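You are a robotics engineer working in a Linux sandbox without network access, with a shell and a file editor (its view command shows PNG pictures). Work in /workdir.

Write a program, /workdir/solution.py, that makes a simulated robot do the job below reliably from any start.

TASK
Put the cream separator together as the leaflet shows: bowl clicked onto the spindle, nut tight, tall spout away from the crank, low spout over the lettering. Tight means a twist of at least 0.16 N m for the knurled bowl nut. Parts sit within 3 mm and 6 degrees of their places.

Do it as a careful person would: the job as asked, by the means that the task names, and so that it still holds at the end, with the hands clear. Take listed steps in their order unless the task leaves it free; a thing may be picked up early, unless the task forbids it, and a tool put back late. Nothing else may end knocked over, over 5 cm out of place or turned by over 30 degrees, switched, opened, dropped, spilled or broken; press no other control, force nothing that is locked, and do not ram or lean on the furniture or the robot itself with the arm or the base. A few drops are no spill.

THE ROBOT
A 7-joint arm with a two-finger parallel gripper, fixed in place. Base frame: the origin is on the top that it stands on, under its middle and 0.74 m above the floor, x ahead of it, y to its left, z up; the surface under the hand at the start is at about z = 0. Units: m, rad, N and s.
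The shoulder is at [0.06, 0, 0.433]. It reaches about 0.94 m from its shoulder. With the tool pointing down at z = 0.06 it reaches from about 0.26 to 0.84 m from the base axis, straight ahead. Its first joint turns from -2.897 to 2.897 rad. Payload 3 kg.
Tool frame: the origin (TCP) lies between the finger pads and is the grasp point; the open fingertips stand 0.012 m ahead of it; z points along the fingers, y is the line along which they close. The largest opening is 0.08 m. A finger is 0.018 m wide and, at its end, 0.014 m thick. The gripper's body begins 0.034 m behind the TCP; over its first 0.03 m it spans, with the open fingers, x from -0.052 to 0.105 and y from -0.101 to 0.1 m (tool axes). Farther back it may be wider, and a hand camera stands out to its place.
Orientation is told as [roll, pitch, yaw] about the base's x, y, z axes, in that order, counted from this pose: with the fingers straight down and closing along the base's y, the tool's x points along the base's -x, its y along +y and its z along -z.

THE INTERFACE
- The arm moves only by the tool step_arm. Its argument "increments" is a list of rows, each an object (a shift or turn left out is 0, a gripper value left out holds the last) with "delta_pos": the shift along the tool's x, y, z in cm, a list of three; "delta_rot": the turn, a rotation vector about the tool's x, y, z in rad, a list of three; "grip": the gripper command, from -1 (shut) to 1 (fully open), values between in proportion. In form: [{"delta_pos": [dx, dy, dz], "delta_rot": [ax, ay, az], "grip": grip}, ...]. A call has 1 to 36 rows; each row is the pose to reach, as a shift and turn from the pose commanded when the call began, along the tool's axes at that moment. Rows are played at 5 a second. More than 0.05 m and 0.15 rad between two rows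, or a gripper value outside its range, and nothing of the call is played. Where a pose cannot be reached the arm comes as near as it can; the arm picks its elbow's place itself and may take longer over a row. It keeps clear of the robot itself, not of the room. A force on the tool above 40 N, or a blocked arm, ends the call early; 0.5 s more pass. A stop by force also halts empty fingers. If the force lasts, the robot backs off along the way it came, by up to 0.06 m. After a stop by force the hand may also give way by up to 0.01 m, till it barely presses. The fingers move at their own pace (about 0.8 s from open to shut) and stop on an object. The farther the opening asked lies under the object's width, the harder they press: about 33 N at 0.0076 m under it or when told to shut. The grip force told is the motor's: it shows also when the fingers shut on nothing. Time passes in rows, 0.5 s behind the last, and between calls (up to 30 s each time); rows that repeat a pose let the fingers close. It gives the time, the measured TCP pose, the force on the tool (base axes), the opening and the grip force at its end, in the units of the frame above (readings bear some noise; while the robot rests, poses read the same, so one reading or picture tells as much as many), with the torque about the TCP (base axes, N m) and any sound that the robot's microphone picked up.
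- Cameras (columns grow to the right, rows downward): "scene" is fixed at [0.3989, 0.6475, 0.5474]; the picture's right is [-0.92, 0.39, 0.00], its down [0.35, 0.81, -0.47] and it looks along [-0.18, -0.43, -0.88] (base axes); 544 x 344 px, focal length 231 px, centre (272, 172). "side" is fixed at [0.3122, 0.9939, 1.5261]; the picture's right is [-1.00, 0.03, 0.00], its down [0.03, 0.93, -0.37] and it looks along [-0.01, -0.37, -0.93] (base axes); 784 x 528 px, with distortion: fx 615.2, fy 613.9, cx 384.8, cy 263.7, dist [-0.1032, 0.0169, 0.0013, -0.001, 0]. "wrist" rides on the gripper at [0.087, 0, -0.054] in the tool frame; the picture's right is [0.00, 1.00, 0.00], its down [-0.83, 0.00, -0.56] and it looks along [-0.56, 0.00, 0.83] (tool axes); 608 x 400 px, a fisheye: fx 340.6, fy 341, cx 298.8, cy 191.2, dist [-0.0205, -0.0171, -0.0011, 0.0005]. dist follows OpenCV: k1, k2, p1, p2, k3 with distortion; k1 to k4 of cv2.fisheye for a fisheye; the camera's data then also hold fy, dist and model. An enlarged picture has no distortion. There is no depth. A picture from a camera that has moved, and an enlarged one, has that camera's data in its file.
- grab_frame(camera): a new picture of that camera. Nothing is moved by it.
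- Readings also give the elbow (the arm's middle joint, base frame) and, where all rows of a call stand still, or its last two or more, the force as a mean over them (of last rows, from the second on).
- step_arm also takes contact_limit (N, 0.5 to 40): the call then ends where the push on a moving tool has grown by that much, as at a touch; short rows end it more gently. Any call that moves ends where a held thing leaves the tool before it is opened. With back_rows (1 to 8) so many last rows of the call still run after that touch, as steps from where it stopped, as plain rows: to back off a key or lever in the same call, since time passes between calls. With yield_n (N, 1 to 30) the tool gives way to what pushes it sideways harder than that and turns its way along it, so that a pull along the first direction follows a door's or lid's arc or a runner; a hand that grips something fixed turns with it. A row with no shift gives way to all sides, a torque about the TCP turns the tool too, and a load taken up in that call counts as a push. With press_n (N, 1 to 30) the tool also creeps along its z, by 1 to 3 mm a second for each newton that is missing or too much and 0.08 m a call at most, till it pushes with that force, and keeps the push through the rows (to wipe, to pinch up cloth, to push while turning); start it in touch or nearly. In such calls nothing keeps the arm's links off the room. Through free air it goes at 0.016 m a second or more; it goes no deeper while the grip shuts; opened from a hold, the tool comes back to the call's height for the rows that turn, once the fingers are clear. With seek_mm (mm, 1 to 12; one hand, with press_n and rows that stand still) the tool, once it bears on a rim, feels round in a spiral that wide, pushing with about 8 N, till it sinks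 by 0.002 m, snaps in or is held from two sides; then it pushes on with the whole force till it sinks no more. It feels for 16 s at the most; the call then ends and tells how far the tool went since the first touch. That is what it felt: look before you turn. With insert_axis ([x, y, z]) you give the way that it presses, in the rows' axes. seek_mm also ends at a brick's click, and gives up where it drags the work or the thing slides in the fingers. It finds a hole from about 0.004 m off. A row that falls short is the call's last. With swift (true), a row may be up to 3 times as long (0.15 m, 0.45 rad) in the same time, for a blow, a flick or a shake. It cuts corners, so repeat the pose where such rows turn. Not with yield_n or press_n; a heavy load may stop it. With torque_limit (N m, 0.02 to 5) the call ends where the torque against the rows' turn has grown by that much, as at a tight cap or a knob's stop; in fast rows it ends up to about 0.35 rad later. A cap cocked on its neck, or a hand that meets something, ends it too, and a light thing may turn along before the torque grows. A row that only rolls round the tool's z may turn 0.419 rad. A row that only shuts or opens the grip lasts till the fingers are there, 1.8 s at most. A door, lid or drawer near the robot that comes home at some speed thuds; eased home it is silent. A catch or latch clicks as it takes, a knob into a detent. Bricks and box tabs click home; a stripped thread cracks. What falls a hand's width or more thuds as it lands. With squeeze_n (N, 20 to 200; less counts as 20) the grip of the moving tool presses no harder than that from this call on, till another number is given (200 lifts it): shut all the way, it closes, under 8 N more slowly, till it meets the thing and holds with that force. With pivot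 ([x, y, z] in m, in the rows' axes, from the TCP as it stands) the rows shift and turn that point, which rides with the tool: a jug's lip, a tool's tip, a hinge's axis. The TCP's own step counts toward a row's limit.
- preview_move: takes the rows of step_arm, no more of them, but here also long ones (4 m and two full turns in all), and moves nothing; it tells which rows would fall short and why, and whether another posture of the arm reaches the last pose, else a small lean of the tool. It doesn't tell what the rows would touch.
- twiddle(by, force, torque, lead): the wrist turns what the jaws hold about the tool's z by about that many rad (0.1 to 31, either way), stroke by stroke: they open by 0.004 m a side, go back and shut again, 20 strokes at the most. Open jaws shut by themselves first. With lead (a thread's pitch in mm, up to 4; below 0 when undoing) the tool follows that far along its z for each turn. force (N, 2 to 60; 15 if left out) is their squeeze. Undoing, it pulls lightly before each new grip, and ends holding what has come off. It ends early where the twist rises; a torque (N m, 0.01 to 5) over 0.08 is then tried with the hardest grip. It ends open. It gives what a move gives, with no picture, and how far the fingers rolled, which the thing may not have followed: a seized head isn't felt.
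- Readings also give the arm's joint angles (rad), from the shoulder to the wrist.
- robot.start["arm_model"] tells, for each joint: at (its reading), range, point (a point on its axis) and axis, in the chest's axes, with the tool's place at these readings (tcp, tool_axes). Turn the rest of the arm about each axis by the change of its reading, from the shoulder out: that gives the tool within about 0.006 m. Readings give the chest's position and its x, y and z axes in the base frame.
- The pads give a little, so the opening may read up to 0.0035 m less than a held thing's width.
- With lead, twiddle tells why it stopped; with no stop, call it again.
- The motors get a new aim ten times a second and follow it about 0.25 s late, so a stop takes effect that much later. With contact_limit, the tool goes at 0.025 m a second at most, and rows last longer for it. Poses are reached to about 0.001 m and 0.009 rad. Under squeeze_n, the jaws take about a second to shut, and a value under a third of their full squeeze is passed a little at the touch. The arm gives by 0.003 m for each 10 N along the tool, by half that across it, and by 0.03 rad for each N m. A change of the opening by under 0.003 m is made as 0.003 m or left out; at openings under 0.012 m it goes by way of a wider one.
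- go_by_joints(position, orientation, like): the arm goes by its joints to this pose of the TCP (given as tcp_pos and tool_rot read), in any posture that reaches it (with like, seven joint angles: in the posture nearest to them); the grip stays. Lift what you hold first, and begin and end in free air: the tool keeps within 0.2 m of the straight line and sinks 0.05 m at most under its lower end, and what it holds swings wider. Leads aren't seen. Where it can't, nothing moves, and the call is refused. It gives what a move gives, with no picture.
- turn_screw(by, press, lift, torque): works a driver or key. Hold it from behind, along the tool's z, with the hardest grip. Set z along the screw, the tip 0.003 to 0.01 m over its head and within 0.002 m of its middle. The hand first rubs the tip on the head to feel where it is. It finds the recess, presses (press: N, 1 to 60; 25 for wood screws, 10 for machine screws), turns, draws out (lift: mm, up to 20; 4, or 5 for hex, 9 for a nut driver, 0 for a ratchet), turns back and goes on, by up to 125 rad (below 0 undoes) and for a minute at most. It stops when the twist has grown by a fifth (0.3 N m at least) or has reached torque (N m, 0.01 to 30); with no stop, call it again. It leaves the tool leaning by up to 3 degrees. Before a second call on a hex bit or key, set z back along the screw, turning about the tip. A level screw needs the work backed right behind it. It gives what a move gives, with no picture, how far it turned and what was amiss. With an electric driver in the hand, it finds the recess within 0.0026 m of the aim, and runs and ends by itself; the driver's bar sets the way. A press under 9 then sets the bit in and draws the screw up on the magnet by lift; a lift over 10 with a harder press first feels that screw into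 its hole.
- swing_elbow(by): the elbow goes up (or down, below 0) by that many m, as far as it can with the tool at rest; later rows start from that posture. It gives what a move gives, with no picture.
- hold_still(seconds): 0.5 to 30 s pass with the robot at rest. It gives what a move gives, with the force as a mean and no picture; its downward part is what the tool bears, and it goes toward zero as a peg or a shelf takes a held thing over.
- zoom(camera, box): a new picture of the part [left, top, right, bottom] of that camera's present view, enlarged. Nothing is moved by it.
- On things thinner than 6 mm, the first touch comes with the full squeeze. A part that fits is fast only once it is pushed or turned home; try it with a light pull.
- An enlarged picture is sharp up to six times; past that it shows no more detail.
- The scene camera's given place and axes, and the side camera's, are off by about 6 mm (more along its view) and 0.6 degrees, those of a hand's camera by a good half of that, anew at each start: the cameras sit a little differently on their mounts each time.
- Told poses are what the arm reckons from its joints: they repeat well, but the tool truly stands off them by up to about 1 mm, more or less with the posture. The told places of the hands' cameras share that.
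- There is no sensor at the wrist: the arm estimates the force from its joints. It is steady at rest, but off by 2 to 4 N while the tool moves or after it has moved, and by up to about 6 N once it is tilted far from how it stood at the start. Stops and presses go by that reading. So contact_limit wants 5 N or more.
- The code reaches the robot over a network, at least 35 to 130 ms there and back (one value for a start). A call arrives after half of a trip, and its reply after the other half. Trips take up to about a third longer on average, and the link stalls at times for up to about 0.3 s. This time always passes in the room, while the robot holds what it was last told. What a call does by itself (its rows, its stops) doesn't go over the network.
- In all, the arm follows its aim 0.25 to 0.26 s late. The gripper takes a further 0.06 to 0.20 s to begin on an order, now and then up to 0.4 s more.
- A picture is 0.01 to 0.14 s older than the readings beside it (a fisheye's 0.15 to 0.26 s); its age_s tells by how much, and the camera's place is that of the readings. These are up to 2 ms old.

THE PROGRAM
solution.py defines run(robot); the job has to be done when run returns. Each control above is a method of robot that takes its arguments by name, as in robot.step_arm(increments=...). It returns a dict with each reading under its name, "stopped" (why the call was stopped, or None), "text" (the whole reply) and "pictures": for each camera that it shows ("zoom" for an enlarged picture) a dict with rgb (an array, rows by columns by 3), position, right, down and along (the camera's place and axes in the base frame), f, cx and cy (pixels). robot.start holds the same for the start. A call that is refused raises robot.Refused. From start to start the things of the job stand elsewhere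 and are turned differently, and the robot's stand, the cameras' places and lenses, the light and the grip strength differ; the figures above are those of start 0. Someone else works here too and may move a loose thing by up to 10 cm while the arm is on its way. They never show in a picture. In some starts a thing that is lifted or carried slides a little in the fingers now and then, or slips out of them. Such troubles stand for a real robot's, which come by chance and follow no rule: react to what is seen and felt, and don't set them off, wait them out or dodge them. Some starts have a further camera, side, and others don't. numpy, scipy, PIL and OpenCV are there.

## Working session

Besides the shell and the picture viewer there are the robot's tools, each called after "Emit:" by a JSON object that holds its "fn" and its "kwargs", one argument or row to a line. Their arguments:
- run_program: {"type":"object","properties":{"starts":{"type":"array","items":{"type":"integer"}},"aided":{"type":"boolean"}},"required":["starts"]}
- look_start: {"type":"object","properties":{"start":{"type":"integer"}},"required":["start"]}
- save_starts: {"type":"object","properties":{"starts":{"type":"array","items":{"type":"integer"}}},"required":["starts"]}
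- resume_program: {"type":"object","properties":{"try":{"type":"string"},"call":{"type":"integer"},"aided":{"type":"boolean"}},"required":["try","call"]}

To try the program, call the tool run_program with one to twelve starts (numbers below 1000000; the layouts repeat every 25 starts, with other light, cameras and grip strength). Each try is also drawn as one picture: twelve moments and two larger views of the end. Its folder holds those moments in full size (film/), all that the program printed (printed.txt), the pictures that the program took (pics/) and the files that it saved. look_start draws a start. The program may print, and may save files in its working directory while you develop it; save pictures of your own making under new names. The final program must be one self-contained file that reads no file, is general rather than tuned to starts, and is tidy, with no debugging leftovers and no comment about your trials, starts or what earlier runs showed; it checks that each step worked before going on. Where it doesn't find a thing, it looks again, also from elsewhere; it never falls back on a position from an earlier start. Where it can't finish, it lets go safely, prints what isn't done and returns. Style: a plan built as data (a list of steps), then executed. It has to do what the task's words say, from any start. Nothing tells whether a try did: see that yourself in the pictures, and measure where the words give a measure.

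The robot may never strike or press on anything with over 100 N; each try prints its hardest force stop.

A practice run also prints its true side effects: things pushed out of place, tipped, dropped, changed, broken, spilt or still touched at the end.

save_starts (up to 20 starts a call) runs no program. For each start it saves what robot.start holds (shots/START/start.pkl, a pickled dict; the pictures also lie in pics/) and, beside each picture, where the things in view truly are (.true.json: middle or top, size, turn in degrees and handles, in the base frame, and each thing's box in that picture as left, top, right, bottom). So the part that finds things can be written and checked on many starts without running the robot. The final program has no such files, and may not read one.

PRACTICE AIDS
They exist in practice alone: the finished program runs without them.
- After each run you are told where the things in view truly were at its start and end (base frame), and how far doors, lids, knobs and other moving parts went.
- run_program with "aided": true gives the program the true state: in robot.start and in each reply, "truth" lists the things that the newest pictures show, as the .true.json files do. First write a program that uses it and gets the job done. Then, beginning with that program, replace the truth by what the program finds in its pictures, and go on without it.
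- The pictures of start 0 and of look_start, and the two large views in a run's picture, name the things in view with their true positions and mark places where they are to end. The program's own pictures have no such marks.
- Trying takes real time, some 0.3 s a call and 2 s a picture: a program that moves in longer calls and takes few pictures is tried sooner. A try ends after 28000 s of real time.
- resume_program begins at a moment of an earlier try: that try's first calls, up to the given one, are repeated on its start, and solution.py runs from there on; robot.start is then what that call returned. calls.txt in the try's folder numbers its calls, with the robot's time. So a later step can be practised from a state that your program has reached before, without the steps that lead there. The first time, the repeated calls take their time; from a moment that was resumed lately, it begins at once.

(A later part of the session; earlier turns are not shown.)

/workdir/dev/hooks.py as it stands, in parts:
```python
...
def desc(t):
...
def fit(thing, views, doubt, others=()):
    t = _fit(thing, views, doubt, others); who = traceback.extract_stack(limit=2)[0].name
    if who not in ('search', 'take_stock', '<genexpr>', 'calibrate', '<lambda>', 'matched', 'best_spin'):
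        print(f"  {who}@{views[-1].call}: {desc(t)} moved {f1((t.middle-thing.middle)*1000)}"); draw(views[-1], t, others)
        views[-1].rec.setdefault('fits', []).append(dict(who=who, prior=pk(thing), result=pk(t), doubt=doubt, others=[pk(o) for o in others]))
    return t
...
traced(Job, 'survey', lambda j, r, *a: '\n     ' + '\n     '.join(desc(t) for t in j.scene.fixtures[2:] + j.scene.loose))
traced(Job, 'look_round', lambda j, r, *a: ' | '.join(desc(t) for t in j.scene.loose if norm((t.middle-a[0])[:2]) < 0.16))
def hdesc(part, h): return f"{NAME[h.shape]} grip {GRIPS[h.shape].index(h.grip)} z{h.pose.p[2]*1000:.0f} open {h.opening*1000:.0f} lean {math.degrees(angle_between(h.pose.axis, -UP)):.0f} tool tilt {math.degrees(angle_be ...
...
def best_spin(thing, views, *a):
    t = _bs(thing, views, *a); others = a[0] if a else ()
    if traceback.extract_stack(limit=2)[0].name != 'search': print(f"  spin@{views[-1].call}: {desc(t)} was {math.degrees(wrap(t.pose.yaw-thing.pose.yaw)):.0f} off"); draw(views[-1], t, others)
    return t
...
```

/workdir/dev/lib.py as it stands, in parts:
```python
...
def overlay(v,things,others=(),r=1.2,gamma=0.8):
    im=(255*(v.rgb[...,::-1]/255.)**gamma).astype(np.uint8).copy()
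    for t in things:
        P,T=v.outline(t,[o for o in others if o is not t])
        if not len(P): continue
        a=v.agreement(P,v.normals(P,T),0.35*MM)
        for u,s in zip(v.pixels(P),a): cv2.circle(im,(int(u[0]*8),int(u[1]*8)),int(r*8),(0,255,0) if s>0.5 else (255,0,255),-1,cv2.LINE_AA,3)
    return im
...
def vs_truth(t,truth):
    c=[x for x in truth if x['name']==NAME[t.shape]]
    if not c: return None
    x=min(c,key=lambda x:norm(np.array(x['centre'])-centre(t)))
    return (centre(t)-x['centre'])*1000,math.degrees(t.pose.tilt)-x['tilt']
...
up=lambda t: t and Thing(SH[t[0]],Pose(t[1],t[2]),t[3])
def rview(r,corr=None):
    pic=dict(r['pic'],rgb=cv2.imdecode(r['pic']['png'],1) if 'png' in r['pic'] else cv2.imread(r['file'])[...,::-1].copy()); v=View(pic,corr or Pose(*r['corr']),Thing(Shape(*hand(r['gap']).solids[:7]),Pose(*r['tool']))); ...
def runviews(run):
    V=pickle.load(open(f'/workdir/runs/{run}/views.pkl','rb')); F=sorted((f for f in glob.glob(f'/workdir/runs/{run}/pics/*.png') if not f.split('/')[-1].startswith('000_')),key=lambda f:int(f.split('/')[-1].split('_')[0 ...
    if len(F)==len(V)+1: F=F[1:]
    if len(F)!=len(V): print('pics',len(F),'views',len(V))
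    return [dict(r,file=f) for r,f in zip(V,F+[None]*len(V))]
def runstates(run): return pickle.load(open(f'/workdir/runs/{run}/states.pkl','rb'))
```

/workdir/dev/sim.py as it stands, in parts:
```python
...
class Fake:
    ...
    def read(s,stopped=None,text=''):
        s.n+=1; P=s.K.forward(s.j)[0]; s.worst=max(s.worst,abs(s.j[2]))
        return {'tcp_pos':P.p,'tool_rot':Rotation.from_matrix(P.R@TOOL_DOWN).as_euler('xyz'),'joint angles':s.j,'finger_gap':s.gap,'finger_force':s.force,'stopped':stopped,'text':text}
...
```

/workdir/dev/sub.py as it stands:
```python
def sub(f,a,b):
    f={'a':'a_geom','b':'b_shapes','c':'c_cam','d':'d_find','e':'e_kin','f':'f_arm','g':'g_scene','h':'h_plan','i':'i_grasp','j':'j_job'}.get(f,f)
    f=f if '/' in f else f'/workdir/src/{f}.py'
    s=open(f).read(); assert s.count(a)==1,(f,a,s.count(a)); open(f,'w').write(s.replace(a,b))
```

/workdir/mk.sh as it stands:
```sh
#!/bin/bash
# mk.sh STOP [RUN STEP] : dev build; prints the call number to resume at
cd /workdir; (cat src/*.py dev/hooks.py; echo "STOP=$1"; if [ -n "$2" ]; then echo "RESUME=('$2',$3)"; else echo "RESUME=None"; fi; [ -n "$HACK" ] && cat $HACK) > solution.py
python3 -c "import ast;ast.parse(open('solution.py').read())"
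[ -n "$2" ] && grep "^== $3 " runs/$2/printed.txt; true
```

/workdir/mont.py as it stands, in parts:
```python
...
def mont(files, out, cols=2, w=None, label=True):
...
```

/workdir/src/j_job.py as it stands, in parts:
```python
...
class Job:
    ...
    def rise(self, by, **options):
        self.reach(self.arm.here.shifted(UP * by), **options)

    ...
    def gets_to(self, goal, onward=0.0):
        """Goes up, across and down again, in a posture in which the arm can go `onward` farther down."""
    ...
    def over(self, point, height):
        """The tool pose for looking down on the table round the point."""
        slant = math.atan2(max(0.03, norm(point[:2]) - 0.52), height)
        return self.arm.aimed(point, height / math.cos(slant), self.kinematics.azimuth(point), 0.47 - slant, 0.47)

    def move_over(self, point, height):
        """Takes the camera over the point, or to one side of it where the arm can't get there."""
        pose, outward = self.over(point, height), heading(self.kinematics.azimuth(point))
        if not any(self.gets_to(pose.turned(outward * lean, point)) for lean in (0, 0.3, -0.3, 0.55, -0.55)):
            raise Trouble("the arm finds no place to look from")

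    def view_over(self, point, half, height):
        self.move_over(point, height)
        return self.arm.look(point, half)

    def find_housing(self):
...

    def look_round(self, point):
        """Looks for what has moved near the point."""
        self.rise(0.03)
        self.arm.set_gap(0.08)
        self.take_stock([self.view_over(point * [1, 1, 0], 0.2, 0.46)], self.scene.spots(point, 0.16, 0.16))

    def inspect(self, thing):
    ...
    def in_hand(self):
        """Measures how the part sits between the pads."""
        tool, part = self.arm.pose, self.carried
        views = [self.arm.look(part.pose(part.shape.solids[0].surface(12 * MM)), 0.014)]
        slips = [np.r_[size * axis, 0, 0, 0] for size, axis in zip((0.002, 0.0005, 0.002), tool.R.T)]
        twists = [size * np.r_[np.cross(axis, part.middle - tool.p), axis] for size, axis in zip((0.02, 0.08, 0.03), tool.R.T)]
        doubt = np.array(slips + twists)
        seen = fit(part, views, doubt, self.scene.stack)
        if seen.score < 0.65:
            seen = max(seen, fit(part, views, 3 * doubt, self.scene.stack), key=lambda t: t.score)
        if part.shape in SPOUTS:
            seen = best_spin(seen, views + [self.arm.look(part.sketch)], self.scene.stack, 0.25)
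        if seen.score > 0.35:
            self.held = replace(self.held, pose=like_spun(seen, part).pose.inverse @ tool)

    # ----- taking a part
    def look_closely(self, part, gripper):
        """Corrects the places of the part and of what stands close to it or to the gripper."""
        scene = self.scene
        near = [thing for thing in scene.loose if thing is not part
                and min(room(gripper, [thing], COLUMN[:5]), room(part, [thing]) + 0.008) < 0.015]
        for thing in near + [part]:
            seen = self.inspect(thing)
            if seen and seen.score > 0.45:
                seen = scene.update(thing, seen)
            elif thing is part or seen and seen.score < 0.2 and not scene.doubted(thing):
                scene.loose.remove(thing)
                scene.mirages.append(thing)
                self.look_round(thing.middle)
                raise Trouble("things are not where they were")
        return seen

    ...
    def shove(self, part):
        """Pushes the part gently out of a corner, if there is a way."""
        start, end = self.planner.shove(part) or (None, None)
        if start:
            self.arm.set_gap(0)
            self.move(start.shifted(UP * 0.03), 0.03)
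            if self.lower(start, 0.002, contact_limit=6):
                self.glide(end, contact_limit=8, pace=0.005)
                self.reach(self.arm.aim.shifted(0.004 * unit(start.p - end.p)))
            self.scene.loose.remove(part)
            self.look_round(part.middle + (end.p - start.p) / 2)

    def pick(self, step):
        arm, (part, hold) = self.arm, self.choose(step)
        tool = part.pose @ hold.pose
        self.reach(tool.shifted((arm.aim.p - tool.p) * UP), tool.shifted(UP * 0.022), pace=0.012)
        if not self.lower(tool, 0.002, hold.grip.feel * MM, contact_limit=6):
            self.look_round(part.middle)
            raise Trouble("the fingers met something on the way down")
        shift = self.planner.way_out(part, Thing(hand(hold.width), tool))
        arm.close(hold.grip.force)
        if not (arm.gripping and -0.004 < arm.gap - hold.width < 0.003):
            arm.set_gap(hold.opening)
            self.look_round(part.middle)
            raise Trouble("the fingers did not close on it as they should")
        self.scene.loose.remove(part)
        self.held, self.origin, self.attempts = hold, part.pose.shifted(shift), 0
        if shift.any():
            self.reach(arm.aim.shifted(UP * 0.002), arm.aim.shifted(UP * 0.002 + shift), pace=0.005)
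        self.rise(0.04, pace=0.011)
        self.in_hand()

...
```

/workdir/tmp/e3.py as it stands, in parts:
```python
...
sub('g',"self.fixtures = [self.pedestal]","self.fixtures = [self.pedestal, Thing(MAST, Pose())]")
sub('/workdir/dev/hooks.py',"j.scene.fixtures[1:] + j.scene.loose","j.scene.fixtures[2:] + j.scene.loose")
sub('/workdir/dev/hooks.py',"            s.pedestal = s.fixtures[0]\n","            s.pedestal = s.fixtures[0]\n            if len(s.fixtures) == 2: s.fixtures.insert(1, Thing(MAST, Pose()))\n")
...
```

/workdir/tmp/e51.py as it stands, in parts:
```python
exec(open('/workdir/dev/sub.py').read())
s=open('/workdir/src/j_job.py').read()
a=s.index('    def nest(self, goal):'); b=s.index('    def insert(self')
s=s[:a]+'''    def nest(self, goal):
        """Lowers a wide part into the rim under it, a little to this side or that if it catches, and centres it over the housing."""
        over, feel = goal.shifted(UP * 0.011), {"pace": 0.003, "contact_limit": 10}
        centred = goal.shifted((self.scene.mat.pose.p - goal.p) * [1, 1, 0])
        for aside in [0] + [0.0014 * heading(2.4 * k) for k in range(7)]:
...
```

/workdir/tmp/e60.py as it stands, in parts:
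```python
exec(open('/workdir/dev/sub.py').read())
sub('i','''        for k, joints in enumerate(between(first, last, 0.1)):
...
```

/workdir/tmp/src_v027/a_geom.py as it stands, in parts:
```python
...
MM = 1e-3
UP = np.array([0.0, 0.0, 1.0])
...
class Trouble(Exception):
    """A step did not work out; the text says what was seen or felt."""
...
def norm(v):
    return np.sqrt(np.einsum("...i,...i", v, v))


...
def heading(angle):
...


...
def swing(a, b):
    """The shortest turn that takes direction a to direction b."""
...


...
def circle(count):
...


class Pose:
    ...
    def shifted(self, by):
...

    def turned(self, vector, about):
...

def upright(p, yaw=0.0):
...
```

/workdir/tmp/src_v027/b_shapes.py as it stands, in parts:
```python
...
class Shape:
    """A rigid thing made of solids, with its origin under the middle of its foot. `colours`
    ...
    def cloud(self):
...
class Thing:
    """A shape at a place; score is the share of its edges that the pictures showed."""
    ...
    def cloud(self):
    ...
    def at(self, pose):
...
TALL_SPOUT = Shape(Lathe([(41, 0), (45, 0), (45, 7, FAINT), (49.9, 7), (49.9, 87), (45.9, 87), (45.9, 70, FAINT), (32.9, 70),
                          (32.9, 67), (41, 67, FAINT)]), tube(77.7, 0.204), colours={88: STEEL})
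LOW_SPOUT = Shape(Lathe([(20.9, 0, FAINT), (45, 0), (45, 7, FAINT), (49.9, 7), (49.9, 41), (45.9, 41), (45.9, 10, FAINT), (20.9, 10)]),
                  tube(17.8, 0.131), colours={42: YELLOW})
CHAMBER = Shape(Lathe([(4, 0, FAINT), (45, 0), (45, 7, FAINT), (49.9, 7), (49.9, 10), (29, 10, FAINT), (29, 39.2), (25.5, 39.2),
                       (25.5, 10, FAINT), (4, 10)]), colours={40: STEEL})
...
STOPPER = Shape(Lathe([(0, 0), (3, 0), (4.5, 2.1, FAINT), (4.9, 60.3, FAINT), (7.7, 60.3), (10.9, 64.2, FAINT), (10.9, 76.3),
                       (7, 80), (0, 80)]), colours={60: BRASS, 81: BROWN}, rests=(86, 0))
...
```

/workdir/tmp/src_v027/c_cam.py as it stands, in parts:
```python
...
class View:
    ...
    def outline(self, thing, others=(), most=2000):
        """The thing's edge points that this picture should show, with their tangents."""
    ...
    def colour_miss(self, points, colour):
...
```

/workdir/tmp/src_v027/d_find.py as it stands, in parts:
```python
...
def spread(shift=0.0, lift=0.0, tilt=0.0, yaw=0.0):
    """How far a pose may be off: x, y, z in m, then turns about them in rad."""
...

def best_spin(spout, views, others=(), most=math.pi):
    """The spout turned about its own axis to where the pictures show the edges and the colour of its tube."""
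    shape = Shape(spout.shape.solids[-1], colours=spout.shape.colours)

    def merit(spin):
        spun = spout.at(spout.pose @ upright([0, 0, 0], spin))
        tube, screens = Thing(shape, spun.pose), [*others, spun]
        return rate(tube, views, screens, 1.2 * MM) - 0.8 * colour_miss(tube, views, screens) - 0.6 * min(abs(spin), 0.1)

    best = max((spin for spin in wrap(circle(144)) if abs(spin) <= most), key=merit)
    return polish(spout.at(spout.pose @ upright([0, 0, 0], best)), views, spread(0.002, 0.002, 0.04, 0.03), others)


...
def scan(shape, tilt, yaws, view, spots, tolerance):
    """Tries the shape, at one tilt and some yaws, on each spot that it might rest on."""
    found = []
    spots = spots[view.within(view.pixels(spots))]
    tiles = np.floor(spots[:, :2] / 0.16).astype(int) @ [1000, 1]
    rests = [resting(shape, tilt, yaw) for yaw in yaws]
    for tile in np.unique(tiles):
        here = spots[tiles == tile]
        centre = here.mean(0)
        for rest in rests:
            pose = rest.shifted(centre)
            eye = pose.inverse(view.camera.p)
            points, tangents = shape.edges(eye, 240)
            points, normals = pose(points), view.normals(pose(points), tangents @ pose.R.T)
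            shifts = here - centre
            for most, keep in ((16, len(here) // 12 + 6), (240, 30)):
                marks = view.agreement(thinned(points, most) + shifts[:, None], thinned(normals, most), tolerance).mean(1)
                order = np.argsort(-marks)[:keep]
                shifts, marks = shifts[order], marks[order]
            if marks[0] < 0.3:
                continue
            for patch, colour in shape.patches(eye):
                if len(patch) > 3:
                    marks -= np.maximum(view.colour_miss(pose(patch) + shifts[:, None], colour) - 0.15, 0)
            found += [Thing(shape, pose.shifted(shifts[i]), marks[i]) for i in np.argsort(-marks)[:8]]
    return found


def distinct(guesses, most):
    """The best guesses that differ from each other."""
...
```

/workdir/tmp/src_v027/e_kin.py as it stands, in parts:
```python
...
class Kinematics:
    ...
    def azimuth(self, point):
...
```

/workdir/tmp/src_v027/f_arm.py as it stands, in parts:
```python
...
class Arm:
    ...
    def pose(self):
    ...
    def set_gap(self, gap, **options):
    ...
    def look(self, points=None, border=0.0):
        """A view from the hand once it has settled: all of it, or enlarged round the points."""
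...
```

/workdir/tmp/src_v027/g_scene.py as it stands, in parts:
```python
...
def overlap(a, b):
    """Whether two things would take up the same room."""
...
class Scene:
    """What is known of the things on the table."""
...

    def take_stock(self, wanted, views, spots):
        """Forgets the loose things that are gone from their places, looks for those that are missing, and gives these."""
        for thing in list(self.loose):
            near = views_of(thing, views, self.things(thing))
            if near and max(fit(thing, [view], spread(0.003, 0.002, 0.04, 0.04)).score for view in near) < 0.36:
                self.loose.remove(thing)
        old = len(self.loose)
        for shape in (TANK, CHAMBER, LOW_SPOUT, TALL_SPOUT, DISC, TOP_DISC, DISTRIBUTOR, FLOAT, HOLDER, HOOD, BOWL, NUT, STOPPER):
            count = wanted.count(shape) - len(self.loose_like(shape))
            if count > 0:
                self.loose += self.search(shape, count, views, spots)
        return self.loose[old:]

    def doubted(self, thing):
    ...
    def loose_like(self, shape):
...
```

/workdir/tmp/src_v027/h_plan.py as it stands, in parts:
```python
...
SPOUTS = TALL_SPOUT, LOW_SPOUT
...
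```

```bash
cd /workdir && cat > tmp/e61.py <<'E'
exec(open('/workdir/dev/sub.py').read())
sub('d','''def best_spin(spout, views, others=(), most=math.pi):
    """The spout turned about its own axis to where the pictures show the edges and the colour of its tube."""
    shape = Shape(spout.shape.solids[-1], colours=spout.shape.colours)

    def merit(spin):
        spun = spout.at(spout.pose @ upright([0, 0, 0], spin))
        tube, screens = Thing(shape, spun.pose), [*others, spun]
''','''def best_spin(spout, views, others=(), most=math.pi):
    """The spout turned about its own axis to where the pictures show the edges and the colour of its tube."""
    def merit(spin):
        spun = spout.at(spout.pose @ upright([0, 0, 0], spin))
        tube, screens = Thing(TUBES[spout.shape], spun.pose), [*others, spun]
''')
sub('b','''CHAMBER = Shape(''','''TUBES = {spout: Shape(spout.solids[-1], colours=spout.colours) for spout in (TALL_SPOUT, LOW_SPOUT)}
CHAMBER = Shape(''')
sub('j','''        if part.shape in SPOUTS:
            seen = best_spin(seen, views + [self.arm.look(part.sketch)], self.scene.stack, 0.25)
''','''        if part.shape in SPOUTS:
            views.append(self.arm.look(part.sketch))
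            if len(views[1].outline(Thing(TUBES[part.shape], seen.pose), [seen])[0]) > 25:
                seen = best_spin(seen, views, self.scene.stack, 0.25)
''')
sub('d','''    tiles = np.floor(spots[:, :2] / 0.16).astype(int) @ [1000, 1]
''','''    tiles = np.floor((spots + 0.05 * UP) / 0.16).astype(int) @ [10000, 100, 1]
''')
sub('g','''    def take_stock(self, wanted, views, spots):
''','''    def perches(self, centre, half):
        """Places round the centre, each on top of whatever stands there."""
        def cells(points):
            return tuple(np.rint((points - centre)[:, :2] / 0.007).clip(-50, 50).astype(int).T)

        spots, tops = self.spots(centre, half, half), np.full((101, 101), -np.inf)
        for thing in self.stack + self.loose:
            np.maximum.at(tops, cells(thing.cloud), thing.cloud[:, 2])
        spots[:, 2] = np.maximum(spots[:, 2], tops[cells(spots)])
        return spots

    def rummage(self, shape, views, spots):
        """A thing of this shape that lies on one of the spots at any slant, or None."""
        known, fits = self.stack + self.loose, []
        for view in views:
            guesses = [guess for tilt in circle(24)[:13] for guess in
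                       scan(shape, tilt, circle(4 + int(26 * math.sin(tilt)) if shape.round else 30), view, spots, 2 * MM)]
            for guess in distinct([guess for guess in guesses if all(norm(guess.middle - other.middle) > 0.015 for other in known)], 8):
                doubt = spread(0.002, 0.02, 0.12, 0.12)
                doubt[:3, :3] = doubt[:3, :3] @ swing(UP, guess.middle - view.camera.p).T
                thing = fit(fit(fit(guess, [view], doubt, known), views, doubt, known), views, doubt / 4, known)
                thing.score -= max(0, colour_miss(thing, views, known) - 0.2) + 0.15 * self.doubted(thing)
                fits.append(thing)
        self.fits = fits
        return max((thing for thing in fits if thing.score > 0.45 and not any(overlap(thing, other) for other in known)),
                   key=lambda thing: thing.score, default=None)

    def take_stock(self, wanted, views, spots):
''')
E
python3 tmp/e61.py; cat > tmp/s61.py <<'E'
exec(open('/workdir/dev/lib.py').read())
run='028_start37'; st=runstates(run)[16]; V=runviews(run)
sc=Scene(up(st['stack'][0])); sc.stack=[up(t) for t in st['stack']]; sc.loose=[up(t) for t in st['loose'] if t[0]=='HOLDER']
R=[r for r in V if 438<=r['call']<=446]; print([r['call'] for r in R]); vs=[rview(r) for r in R]
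spots=sc.perches(sc.mat.pose.p,0.12); t0=time.time(); t=sc.rummage(STOPPER,vs[1:3],spots); print(time.time()-t0)
for f in sorted(sc.fits,key=lambda t:-t.score): print(f.middle,round(math.degrees(f.pose.tilt)),round(f.score,2),vs_truth(f,R[0]['truth']))
for i,v in enumerate(vs): cv2.imwrite(f'/workdir/tmp/r{i}.jpg',overlay(v,[t] if t else [],sc.stack))
mont('/workdir/tmp/m.jpg',4,400,[f'/workdir/tmp/r{i}.jpg' for i in range(len(vs))])
E
cat mont.py | head -20; export OMP_NUM_THREADS=1; python3 tmp/s61.py
```

```text
import sys, cv2, numpy as np
def mont(files, out, cols=2, w=None, label=True):
    ims=[cv2.imread(f) if isinstance(f,str) else f for f in files]
    if w: ims=[cv2.resize(i,(w,int(i.shape[0]*w/i.shape[1])),interpolation=cv2.INTER_AREA if w<i.shape[1] else cv2.INTER_CUBIC) for i in ims]
    H=max(i.shape[0] for i in ims); W=max(i.shape[1] for i in ims)
    rows=(len(ims)+cols-1)//cols
    M=np.zeros((rows*H,cols*W,3),np.uint8)
    for k,i in enumerate(ims):
        r,c=divmod(k,cols); M[r*H:r*H+i.shape[0],c*W:c*W+i.shape[1]]=i
        if label and isinstance(files[k],str):
            cv2.putText(M,'/'.join(files[k].split('/')[-3::2])[-28:],(c*W+3,r*H+12),0,0.4,(0,255,255),1)
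    cv2.imwrite(out,M)
if __name__=='__main__':
    mont(sys.argv[4:],sys.argv[1],int(sys.argv[2]),int(sys.argv[3]) or None)
[438, 440, 442, 446]
15.547553539276123
[0.224 0.304 0.324] 50 0.8 (array([0.525, 0.637, 0.114]), 0.41935233802932714)
[0.224 0.303 0.323] 49 0.8 (array([ 0.785,  0.088, -0.708]), -1.0334672812894183)
[0.223 0.303 0.324] 50 0.79 (array([ 0.366,  0.288, -0.283]), -0.3104193789811873)
[0.224 0.304 0.324] 50 0.75 (array([0.528, 0.633, 0.109]), 0.4306838727908229)
[0.221 0.286 0.315] 22 0.34 (array([ -2.483, -16.925,  -8.823]), -28.224372685475632)
[0.241 0.289 0.313] 24 0.31 (array([ 17.51 , -13.941, -10.901]), -25.86780306588429)
[0.204 0.333 0.261] 20 0.28 (array([-18.544,  30.068, -63.187]), -30.489405225580505)
[0.217 0.341 0.262] 19 0.22 (array([ -5.98 ,  38.416, -62.058]), -31.026605043376076)
[0.204 0.318 0.269] 152 0.18 (array([-19.024,  15.115, -55.445]), 101.58727618060192)
[0.226 0.337 0.261] 19 0.18 (array([  3.037,  34.193, -62.719]), -30.90793981322532)
[0.201 0.321 0.262] 26 0.17 (array([-21.535,  17.648, -61.768]), -23.570600126794844)
[0.221 0.297 0.318] 40 0.16 (array([-2.006, -5.991, -5.507]), -10.157958953494052)
[0.205 0.33  0.262] 17 0.16 (array([-17.505,  26.704, -62.252]), -33.02529695602132)
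[0.238 0.297 0.321] 36 0.07 (array([15.28 , -6.154, -3.372]), -13.64424207498709)
[0.213 0.317 0.29 ] 22 0.03 (array([-10.075,  13.861, -34.266]), -27.78957380663968)
[0.216 0.331 0.262] 3 -0.03 (array([ -6.804,  28.344, -61.75 ]), -47.00664152079383)[ WARN:0@16.535] global loadsave.cpp:275 findDecoder imread_('w'): can't open/read file: check file path/integrity
[ WARN:0@16.535] global loadsave.cpp:275 findDecoder imread_('o'): can't open/read file: check file path/integrity
[ WARN:0@16.535] global loadsave.cpp:275 findDecoder imread_('r'): can't open/read file: check file path/integrity
[ WARN:0@16.535] global loadsave.cpp:275 findDecoder imread_('k'): can't open/read file: check file path/integrity
[ WARN:0@16.535] global loadsave.cpp:275 findDecoder imread_('d'): can't open/read file: check file path/integrity
[ WARN:0@16.535] global loadsave.cpp:275 findDecoder imread_('i'): can't open/read file: check file path/integrity
[ WARN:0@16.535] global loadsave.cpp:275 findDecoder imread_('r'): can't open/read file: check file path/integrity
[ WARN:0@16.535] global loadsave.cpp:275 findDecoder imread_('t'): can't open/read file: check file path/integrity
[ WARN:0@16.535] global loadsave.cpp:275 findDecoder imread_('m'): can't open/read file: check file path/integrity
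[ WARN:0@16.535] global loadsave.cpp:275 findDecoder imread_('p'): can't open/read file: check file path/integrity
[ WARN:0@16.535] global loadsave.cpp:275 findDecoder imread_('m'): can't open/read file: check file path/integrity
[ WARN:0@16.535] global loadsave.cpp:275 findDecoder imread_('j'): can't open/read file: check file path/integrity
[ WARN:0@16.535] global loadsave.cpp:275 findDecoder imread_('p'): can't open/read file: check file path/integrity
[ WARN:0@16.535] global loadsave.cpp:275 findDecoder imread_('g'): can't open/read file: check file path/integrity
Traceback (most recent call last):
  File "/workdir/tmp/s61.py", line 8, in <module>
    mont('/workdir/tmp/m.jpg',4,400,[f'/workdir/tmp/r{i}.jpg' for i in range(len(vs))])
    ~~~~^^^^^^^^^^^^^^^^^^^^^^^^^^^^^^^^^^^^^^^^^^^^^^^^^^^^^^^^^^^^^^^^^^^^^^^^^^^^^^^
  File "/workdir/mont.py", line 4, in mont
    if w: ims=[cv2.resize(i,(w,int(i.shape[0]*w/i.shape[1])),interpolation=cv2.INTER_AREA if w<i.shape[1] else cv2.INTER_CUBIC) for i in ims]
                                   ^^^^^^^
AttributeError: 'NoneType' object has no attribute 'shape'
```

```bash
cd /workdir && cat > tmp/e62.py <<'E'
exec(open('/workdir/dev/sub.py').read())
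sub('g','''        self.fits = fits
''','')
sub('j','''    def move_over(self, point, height):
        """Takes the camera over the point, or to one side of it where the arm can't get there."""
        pose, outward = self.over(point, height), heading(self.kinematics.azimuth(point))
        if not any(self.gets_to(pose.turned(outward * lean, point)) for lean in (0, 0.3, -0.3, 0.55, -0.55)):
            raise Trouble("the arm finds no place to look from")

    def view_over(self, point, half, height):
        self.move_over(point, height)
        return self.arm.look(point, half)
''','''    def move_over(self, point, height, aside=0.0):
        """Takes the camera over the point, or so many rad to one side, as nearly as the arm can get there."""
        pose, outward = self.over(point, height), heading(self.kinematics.azimuth(point))
        leans = sorted((0, 0.3, -0.3, 0.55, -0.55), key=lambda lean: abs(lean - aside))
        if not any(self.gets_to(pose.turned(outward * lean, point)) for lean in leans):
            raise Trouble("the arm finds no place to look from")

    def view_over(self, point, half, height, aside=0.0):
        self.move_over(point, height, aside)
        return self.arm.look(point, half)
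''')
sub('j','''    def look_round(self, point):
        """Looks for what has moved near the point."""
        self.rise(0.03)
        self.arm.set_gap(0.08)
        self.take_stock([self.view_over(point * [1, 1, 0], 0.2, 0.46)], self.scene.spots(point, 0.16, 0.16))
''','''    def look_round(self, part):
        """Looks for what has moved round the part's place; and for the part, if it is missing, on top of other things too."""
        scene, point = self.scene, part.middle * [1, 1, 0]
        self.rise(0.03)
        self.arm.set_gap(0.08)
        self.take_stock([self.view_over(point, 0.2, 0.46)], scene.spots(point, 0.16, 0.16))
        if len(scene.loose_like(part.shape)) < sum(step.shape is part.shape for step in self.remaining):
            spots = scene.perches(point, 0.13)
            views = [self.view_over(point + UP * spots[:, 2].max(), 0.12, 0.3, aside) for aside in (0.3, -0.3)]
            scene.loose += scene.rummage(part.shape, views, spots)
''')
sub('g','''        """A thing of this shape that lies on one of the spots at any slant, or None."""
''','''        """At most one thing of this shape that lies on one of the spots, at any slant."""
''')
sub('g','''        return max((thing for thing in fits if thing.score > 0.45 and not any(overlap(thing, other) for other in known)),
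                   key=lambda thing: thing.score, default=None)
''','''        return distinct([thing for thing in fits if thing.score > 0.45 and not any(overlap(thing, other) for other in known)], 1)
''')
s=open('/workdir/src/j_job.py').read()
s=s.replace('self.look_round(part.middle + (end.p - start.p) / 2)','self.look_round(part.shifted((end.p - start.p) / 2))').replace('look_round(part.middle)','look_round(part)').replace('look_round(thing.middle)','look_round(thing)')
open('/workdir/src/j_job.py','w').write(s)
s=open('/workdir/dev/hooks.py').read()
s=s.replace("norm((t.middle-a[0])[:2]) < 0.16))","norm((t.middle-a[0].middle)[:2]) < 0.16))\ntraced(Scene, 'rummage', lambda j, r, *a: [desc(t) for t in r])").replace("'matched', 'best_spin')","'matched', 'best_spin', 'rummage')")
open('/workdir/dev/hooks.py','w').write(s)
E
python3 tmp/e62.py; grep -n "look_round" src/*.py | cut -c1-120
cat > tmp/h62.py <<'E'
def hack(job):
    t = job.scene.loose_like(STOPPER)[0]; job.scene.loose.remove(t); job.astray = t.at(upright(job.arm.pose.p - UP * 0.08))
E
HACK=tmp/h62.py ./mk.sh 99 028_start37 16
```

```text
src/j_job.py:161:    def look_round(self, part):
src/j_job.py:216:                self.look_round(thing)
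src/j_job.py:279:            self.look_round(part.shifted((end.p - start.p) / 2))
src/j_job.py:286:            self.look_round(part)
src/j_job.py:292:            self.look_round(part)
src/j_job.py:349:            self.look_round(part)
src/j_job.py:455:            return self.look_round(part)
src/j_job.py:481:        self.look_round(part)
== 16 stopper after call 409 real 4620s
```

Emit:
{"fn": "resume_program", "kwargs": {
  "try": "028_start37",
  "call": 437,
  "aided": true
}}

```text
start 37: the program ran to its end; ended at 1120 s after 69 calls; force stops 0; side effects: none; picture: runs/029_start37/film.png
truly, at the start (base frame, m): copper distributor middle [0.688, 0.127, 0.012], turned -79.0 degrees; skimming disc middle [0.481, 0.276, 0.022], turned 135.0 degrees; skimming disc middle [0.417, 0.339, 0.022], turned 135.0 degrees; skimming disc middle [0.353, 0.403, 0.022], turned 135.0 degrees; skimming disc middle [0.271, 0.443, 0.022], turned -125.0 degrees; skimming disc middle [0.062, 0.353, 0.022], turned -146.0 degrees; skimming disc middle [0.213, 0.537, 0.022], turned 171.0 degrees; brass top disc middle [0.544, 0.212, 0.023], turned 135.0 degrees; bowl hood middle [0.241, 0.127, 0.064], turned 102.0 degrees; tall milk spout middle [0.376, 0.048, 0.054], turned 150.0 degrees; low cream spout middle [0.476, 0.138, 0.031], turned -45.0 degrees; float chamber middle [0.081, 0.513, 0.03], turned 135.0 degrees; copper float middle [0.022, 0.74, 0.023], turned 24.0 degrees; milk tank middle [-0.071, 0.544, 0.044], turned 135.0 degrees; tank stopper middle [-0.001, 0.379, 0.019], turned -108.0 degrees; bowl bottom middle [0.361, 0.24, 0.073], turned 135.0 degrees
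truly, at the end (base frame, m): copper distributor middle [0.216, 0.329, 0.124], turned -40.0 degrees; skimming disc middle [0.215, 0.329, 0.174], turned 177.0 degrees; skimming disc middle [0.216, 0.329, 0.184], turned -135.0 degrees; skimming disc middle [0.216, 0.329, 0.154], turned -173.0 degrees; skimming disc middle [0.216, 0.329, 0.134], turned 157.0 degrees; skimming disc middle [0.216, 0.329, 0.164], turned -167.0 degrees; skimming disc middle [0.216, 0.329, 0.144], turned 158.0 degrees; brass top disc middle [0.216, 0.329, 0.194], turned 169.0 degrees; bowl hood middle [0.216, 0.329, 0.166], turned -168.0 degrees; tall milk spout middle [0.236, 0.308, 0.172], turned -45.0 degrees; low cream spout middle [0.237, 0.349, 0.229], turned 45.0 degrees; float chamber middle [0.216, 0.328, 0.262], turned 123.0 degrees; copper float middle [0.217, 0.328, 0.265], turned -44.0 degrees; milk tank middle [0.215, 0.328, 0.307], turned 61.0 degrees; tank stopper middle [0.215, 0.328, 0.324], turned 96.0 degrees; bowl bottom middle [0.216, 0.329, 0.169], turned 170.0 degrees
#473 step1  t1113.3 p[-0.5 3.2 347.1] e[0.0 0.1 0.0]r0 j0.08,0.02 F[1.3 0.8 1.6] g27.8/0 
    #474 step4  t1114.8 p[-1.0 3.4 402.2] e[0.2 -0.4 0.1]r0 j0.07,0.02 F[0.8 0.4 0.9] g27.8/0 
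    #475 step1  t1116.1 p[-0.9 3.4 401.8] e[0.1 -0.4 -0.3]r0 j0.07,0.02 F[0.8 0.4 1.0] g70.0/0 
    #477 step8  t1119.4 p[-11.0 32.0 479.0] e[-0.5 0.1 0.0]r3 j0.18,0.12 F[0.9 0.6 1.3] g70.0/0 
  seat STOPPER [-0.9 1.7 274.7] tilt 0.5 yaw 150 s0.82 err [0.8 -0.3 0.5] true tilt 0 off [-0.9 1.5 1.0]
-                                                                                                                                                                                                                                                                                                                                                                                                                                                                                                                                                                                                                                                                                                                                                                                                                                                                                                                                                                                                                                                                                                                                                                                                                                                                                                                                                                                                                                                                                                                                                                                                                                                                                                                                                                                                                                                                                                                                                                                                                                                                                done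 real 5017s
```

```bash
cd /workdir; grep -v go_b runs/029_start37/printed.txt | sed 's/ e\[[^]]*\]r[0-9]*//; s/ true tilt/ tt/' | cut -c1-160 | head -70
```

```text
== 16 stopper after call 409 real 4057s
    #411 step17  t941.6 p[-11.5 31.8 478.8] j-0.36,-0.26 F[1.7 -0.7 -0.2] g0.0/31 
    #413 step17  t946.9 p[-33.4 1.1 479.4] j-0.64,-0.47 F[0.6 -0.8 0.9] g0.0/30 
    #415 step1  t949.2 p[-33.8 0.8 509.5] j-0.61,-0.45 F[2.1 0.1 0.9] g0.0/30 
    #416 step1  t950.8 p[-33.8 0.8 509.0] j-0.61,-0.45 F[2.1 0.1 1.0] g79.6/0 
    #417 step12  t953.9 p[20.2 -28.7 366.6] j-0.56,-0.07 F[1.1 0.2 0.1] g79.6/0 
    #419 step10  t960.2 p[-39.1 -54.2 540.3] j-0.73,0.06 F[-0.8 1.0 -0.3] g79.6/0 
    #421 step9  t963.3 p[82.1 -7.0 540.8] j-0.35,-0.23 F[0.8 -0.2 1.0] g79.6/0 
  rummage (40.1s): ['STOPPER [2.5 -2.0 288.1] tilt 49.4 yaw 143 s0.59 err [0.9 0.1 -0.0] tt 50']
  look_round (85.5s): STOPPER [2.5 -2.0 288.1] tilt 49.4 yaw 143 s0.59 err [0.9 0.1 -0.0] tt 50
stopper: it is not on its seat
  any_grasp (9.3s): STOPPER grip 1 z52 open 22 lean 45 tool tilt 4
    #423 step1  t995.1 p[81.6 -7.1 540.9] j-0.35,-0.23 F[0.7 -0.2 1.2] g21.2/0 
    #424 step14  t998.6 p[-28.4 16.1 391.1] j-0.65,-0.47 F[1.5 2.0 0.5] g21.2/0 
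  inspect@425: STOPPER [4.2 -1.9 289.6] tilt 50.8 yaw 145 s0.81 err [0.4 0.8 0.7] tt 50 moved [-0.5 0.6 0.7]
    #426 step5  t1001.4 p[-27.9 15.7 348.7] j-0.71,-0.50 F[-0.1 -0.4 1.6] g21.2/0 
    #427 step1 {'contact_limit': 6} t1002.9 p[-27.8 16.0 326.5] j-0.76,-0.53 F[0.4 -0.6 1.8] g21.2/0 
    #428 step1 {'squeeze_n': 200.0} t1004.2 p[-27.7 15.9 326.6] j-0.76,-0.53 F[0.5 0.2 2.1] g8.8/42 
    #429 step4  t1005.6 p[-28.4 16.3 366.8] j-0.68,-0.48 F[0.5 -0.9 1.2] g8.8/42 
  in_hand@430: STOPPER [1.5 -0.4 329.7] tilt 51.8 yaw 155 s0.82 err [0.3 0.4 0.3] tt 52 moved [1.0 -2.5 -0.0]
    #431 step9  t1009.0 p[6.9 -3.9 361.5] j-0.47,-0.35 F[2.8 1.0 -0.3] g8.8/42 
  in_hand@432: STOPPER [-0.2 0.3 311.4] tilt 0.2 yaw 151 s0.83 err [0.4 -0.1 0.2] tt 1 moved [-0.1 -0.5 -0.2]
    #433 step2  t1011.0 p[6.8 -4.1 345.0] j-0.47,-0.35 F[1.9 0.3 0.6] g8.8/42 
    #434 step6 {'yield_n': 3, 'contact_limit': 10} t1012.5 p[7.1 -4.1 339.2] j-0.46,-0.35 F[2.2 0.5 2.3] g8.8/42 stopped in row 5: touch
    #435 step4 {'yield_n': 3, 'contact_limit': 10} t1013.6 p[7.2 -4.2 339.2] j-0.46,-0.35 F[2.0 0.3 2.3] g8.8/42 stopped in row 3: touch
  in_hand@436: STOPPER [-0.2 -0.5 289.5] tilt 0.2 yaw 150 s0.83 err [0.9 -0.4 0.3] tt 0 moved [0.4 0.3 0.3]
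    #437 step4 {'press_n': 8, 'seek_mm': 3, 'insert_axis': [-0.7229067298497044, 0.002072833772761129, 0.6909425180853741]} t1020.1 p[5.4 -2.0 324.9] j-0.45,-0.
    #438 step1 {'yield_n': 3, 'contact_limit': 10} t1021.0 p[5.2 -1.9 326.6] j-0.45,-0.34 F[1.4 -0.7 -0.5] g8.8/42 
    #439 step1  t1022.0 p[5.2 -1.9 326.5] j-0.45,-0.34 F[1.4 -0.7 0.0] g16.0/0 
    #440 step4  t1023.6 p[4.8 -2.1 381.0] j-0.42,-0.36 F[3.3 0.4 -0.2] g16.0/0 
    #441 step1  t1025.1 p[4.6 -2.3 381.1] j-0.42,-0.36 F[3.0 0.5 -0.3] g70.2/0 
    #443 step15  t1029.8 p[-12.0 31.7 478.7] j-0.34,-0.24 F[0.8 0.8 -0.2] g70.2/0 
    #445 step17  t1035.2 p[-34.2 1.5 478.9] j-0.64,-0.46 F[1.9 -0.1 1.9] g70.2/0 
    #447 step1  t1037.3 p[-34.3 1.3 508.8] j-0.60,-0.43 F[0.7 -0.9 0.3] g70.2/0 
    #448 step1  t1038.3 p[-34.5 1.2 509.2] j-0.60,-0.43 F[0.9 -1.2 0.5] g80.0/0 
    #449 step14  t1041.8 p[7.3 -25.0 366.4] j-0.57,-0.09 F[0.5 0.8 2.3] g80.0/0 
    #451 step11  t1048.3 p[-52.4 -48.8 540.9] j-0.71,0.04 F[-0.6 0.5 0.3] g80.0/0 
    #453 step9  t1051.4 p[69.3 -5.9 540.1] j-0.33,-0.23 F[3.4 0.3 0.5] g80.0/0 
  rummage (35.8s): ['STOPPER [-0.3 -0.6 284.2] tilt 15.4 yaw 157 s0.59 err [1.1 0.1 0.6] tt 15']
  look_round (76.2s): STOPPER [-0.3 -0.6 284.2] tilt 15.4 yaw 157 s0.59 err [1.1 0.1 0.6] tt 15
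stopper: it is not on its seat
  any_grasp (1.0s): STOPPER grip 0 z73 open 34 lean 0 tool tilt 15
    #455 step1  t1083.2 p[69.0 -6.1 540.0] j-0.33,-0.23 F[3.4 0.3 0.4] g34.4/0 
  inspect@459: STOPPER [-2.1 1.3 283.6] tilt 13.5 yaw 145 s0.79 err [1.0 -1.3 0.3] tt 15 moved [-0.1 -1.3 -0.3]
    #460 step4  t1090.0 p[-16.8 10.7 376.6] j0.07,0.28 F[1.1 -0.2 0.9] g34.4/0 
    #461 step1 {'contact_limit': 6} t1091.5 p[-16.9 10.6 354.5] j0.07,0.30 F[1.6 -0.6 2.1] g34.4/0 
    #462 step1 {'squeeze_n': 200.0} t1092.6 p[-17.0 10.5 354.6] j0.07,0.30 F[2.0 -0.6 2.3] g20.8/42 
    #463 step4  t1094.1 p[-16.9 10.6 394.6] j0.07,0.27 F[0.5 -0.7 0.3] g20.8/42 
  in_hand@464: STOPPER [-1.5 2.0 323.6] tilt 13.9 yaw 151 s0.73 err [0.8 -1.4 0.2] tt 15 moved [-0.5 0.2 -0.1]
  in_hand@466: STOPPER [-0.4 -0.3 311.3] tilt 0.2 yaw 150 s0.70 err [0.8 -0.8 1.2] tt 1 moved [0.7 -0.2 0.4]
    #467 step2  t1098.2 p[-0.1 1.0 367.8] j0.07,0.01 F[0.9 -0.6 0.7] g20.8/42 
    #468 step9 {'yield_n': 3, 'contact_limit': 10} t1099.5 p[0.5 0.5 362.6] j0.07,0.01 F[-0.5 -0.9 2.1] g20.8/42 stopped in row 4: touch
    #469 step7 {'yield_n': 3, 'contact_limit': 10} t1100.7 p[0.6 0.4 362.6] j0.07,0.01 F[-0.6 -1.2 2.3] g20.8/42 stopped in row 3: touch
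  in_hand@470: STOPPER [-0.2 0.1 290.0] tilt 0.1 yaw 148 s0.72 err [0.5 -1.0 0.8] tt 0 moved [-0.2 -0.3 0.1]
    #471 step4 {'press_n': 8, 'seek_mm': 3, 'insert_axis': [-0.006999942833473391, 0.022997408772283543, 0.9997110182398156]} t1110.5 p[-0.7 3.4 347.2] j0.07,0.
    #472 step2 {'yield_n': 3, 'contact_limit': 10} t1111.8 p[-0.6 3.3 347.1] j0.08,0.02 F[1.1 0.6 2.2] g20.8/42 stopped in row 2: touch
    #473 step1  t1113.3 p[-0.5 3.2 347.1] j0.08,0.02 F[1.3 0.8 1.6] g27.8/0 
    #474 step4  t1114.8 p[-1.0 3.4 402.2] j0.07,0.02 F[0.8 0.4 0.9] g27.8/0 
    #475 step1  t1116.1 p[-0.9 3.4 401.8] j0.07,0.02 F[0.8 0.4 1.0] g70.0/0 
    #477 step8  t1119.4 p[-11.0 32.0 479.0] j0.18,0.12 F[0.9 0.6 1.3] g70.0/0 
  seat STOPPER [-0.9 1.7 274.7] tilt 0.5 yaw 150 s0.82 err [0.8 -0.3 0.5] tt 0 off [-0.9 1.5 1.0]
-                                                                                                                                                               
```

```bash
cd /workdir && cat tmp/s33.py; python3 tmp/s33.py 027_start2 027_start4 027_start5 027_start10 027_start11 028_start37 028_start33 028_start31 028_start32 028_start34 028_start38
```

```text
exec(open('/workdir/dev/lib.py').read())
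for run in sys.argv[1:]:
    V=pickle.load(open(f'/workdir/runs/{run}/views.pkl','rb')); S=runstates(run); H=up(S[0]['mat']).pose
    last={}
    for r in V:
        for x in r['truth'] or []:
            c=H.inverse(x['centre'])
            if norm(c[:2])<0.04 and c[2]>0.08: last.setdefault(x['name'],[]).append((r['call'],c))
    b=last['bowl bottom'][-1][1]; print(run,'bowl vs housing est',np.round(b[:2]*1000,1))
    k=max(S); st=[up(t) for t in S[k]['stack']]
    for n in ('bowl hood','tall milk spout','low cream spout','float chamber','copper float','milk tank','tank stopper'):
        if n in last:
            c=last[n][-1][1]-b+({'tall milk spout':[0.029,0,0],'low cream spout':[0,0.029,0]}.get(n,[0,0,0]))
            t=[t for t in st if t.shape is NAMES[n]]
            print('   ',n,np.round(c[:2]*1000,1),'seen',np.round(H.inverse(t[0].middle)[:2]*1000,1) if t else '')
027_start2 bowl vs housing est [-0.4 -0.5]
    bowl hood [0. 0.] seen [ 0.2 -0.4]
    tall milk spout [-0.7  0.1] seen [0.  0.1]
    low cream spout [-0.1  0.7] seen [-0.1  0.3]
    float chamber [0.7 0.7] seen [0.7 0.5]
    copper float [0. 0.] seen [0.7 0.1]
    milk tank [ 1.4 -0. ] seen [0.5 0.1]
    tank stopper [ 1.4 -0. ] seen 
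027_start4 bowl vs housing est [1.2 0.6]
    bowl hood [-0.7  0.7] seen [0.3 0.8]
    tall milk spout [-0.7 -0.1] seen [-0.7 -0.2]
    low cream spout [ 0.8 -1.4] seen [-0.7 -0.1]
    float chamber [ 0.7 -0.7] seen [-0.1 -0.3]
    copper float [ 0.  -1.4] seen [-0.5 -0.9]
    milk tank [ 0.7 -0.7] seen [0.5 0.1]
    tank stopper [ 0.7 -0.7] seen 
027_start5 bowl vs housing est [ 0.  -0.4]
    bowl hood [0. 0.] seen [ 0.1 -0.2]
    tall milk spout [0.  0.7] seen [0.1 0.7]
    low cream spout [-0.7  0. ] seen [0.2 1.5]
    float chamber [0.7 0.7] seen [-0.  0.]
    copper float [0.7 0.7] seen [0.4 0.2]
    milk tank [0.  1.4] seen [ 0.4 -0. ]
    tank stopper [0.  1.4] seen 
027_start10 bowl vs housing est [ 0.4 -0.7]
    bowl hood [0. 0.] seen [-0.5  0.5]
    tall milk spout [0.7 0.1] seen [0.7 0.6]
    low cream spout [ 0.6 -1.4] seen [0.1 0.3]
    float chamber [ 0.7 -0.7] seen [ 0.2 -0.3]
    copper float [ 0.7 -0.7] seen [ 0.6 -1.7]
    milk tank [ 1.4 -0. ] seen [ 0.  -0.1]
    tank stopper [ 1.4 -0. ] seen 
027_start11 bowl vs housing est [-0.4  0.2]
    bowl hood [0. 0.] seen [-0.2 -0.5]
    tall milk spout [ 0.7 -0. ] seen [ 0.2 -0.3]
    low cream spout [ 0.  -0.7] seen [-0.8  0.1]
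    float chamber [ 0.7 -0.7] seen [-0.1 -0.4]
    copper float [1.4 0. ] seen [ 0.5 -0.3]
    milk tank [ 0.7 -0.7] seen [ 0.  -0.2]
    tank stopper [ 0.7 -0.7] seen 
028_start37 bowl vs housing est [0.1 0.5]
    bowl hood [0. 0.] seen [-0.6 -0. ]
    tall milk spout [ 0.7 -1.4] seen [-0.5  0.6]
    low cream spout [ 1.5 -2.1] seen [-1.5  0.3]
    float chamber [ 0.7 -2.1] seen [-0.  -0.9]
    copper float [ 0.  -2.8] seen [-0.5 -1.4]
    milk tank [ 0.7 -2.1] seen [0.1 0.2]
    tank stopper [-22.6  11.3] seen 
028_start33 bowl vs housing est [1.1 0.4]
    bowl hood [0. 0.] seen [-0.2 -0.2]
    tall milk spout [-0.7 -0. ] seen [-0.1 -0.1]
    low cream spout [0.7 0. ] seen [0.5 0.5]
    float chamber [0.7 0.7] seen [0.2 0.4]
    copper float [0.7 0.7] seen [1.1 1. ]
    milk tank [0. 0.] seen [ 0.4 -0.4]
    tank stopper [ 0.7 -0.7] seen 
028_start31 bowl vs housing est [1.2 0.1]
    bowl hood [0. 0.] seen [0.3 0.2]
    tall milk spout [0.  0.1] seen [0.2 0.3]
    low cream spout [-0.1  0. ] seen [-0.1  0.8]
    float chamber [0. 1.] seen [ 0.1 -0.2]
    copper float [0. 0.] seen [ 0.5 -1.3]
    milk tank [-1.  0.] seen [-0.5  1. ]
    tank stopper [-1.  0.] seen 
028_start32 bowl vs housing est [0.  0.6]
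    bowl hood [0. 0.] seen [-0.6 -0.2]
    tall milk spout [0.7 0. ] seen [1.2 0.4]
    low cream spout [0.7 0. ] seen [0.7 0.5]
    float chamber [0. 0.] seen [ 0.2 -0.3]
    copper float [0. 0.] seen [0.5 0.1]
    milk tank [0. 0.] seen [0.3 0.2]
    tank stopper [0. 0.] seen 
028_start34 bowl vs housing est [-0.1  0.5]
    bowl hood [0. 0.] seen [-0.4  0.4]
    tall milk spout [ 0. -0.] seen [0.4 0.4]
    low cream spout [ 0. -1.] seen [-0.3 -0.3]
    float chamber [0. 0.] seen [0.2 0.2]
    copper float [-2. -1.] seen [-1.6 -0.5]
    milk tank [1. 0.] seen [ 0.1 -0.2]
    tank stopper [1. 1.] seen 
028_start38 bowl vs housing est [-1.3 -0. ]
    bowl hood [0. 0.] seen [ 0.2 -0.6]
    tall milk spout [-0.7  0.1] seen [-1.1 -0.7]
    low cream spout [-0.1 -0.7] seen [-0.7  0.1]
    float chamber [0. 0.] seen [-0.1  0.2]
    copper float [0. 0.] seen [-0.2  0.5]
    milk tank [0.  1.4] seen [-0.1  0.6]
    tank stopper [0. 0.] seen 
```

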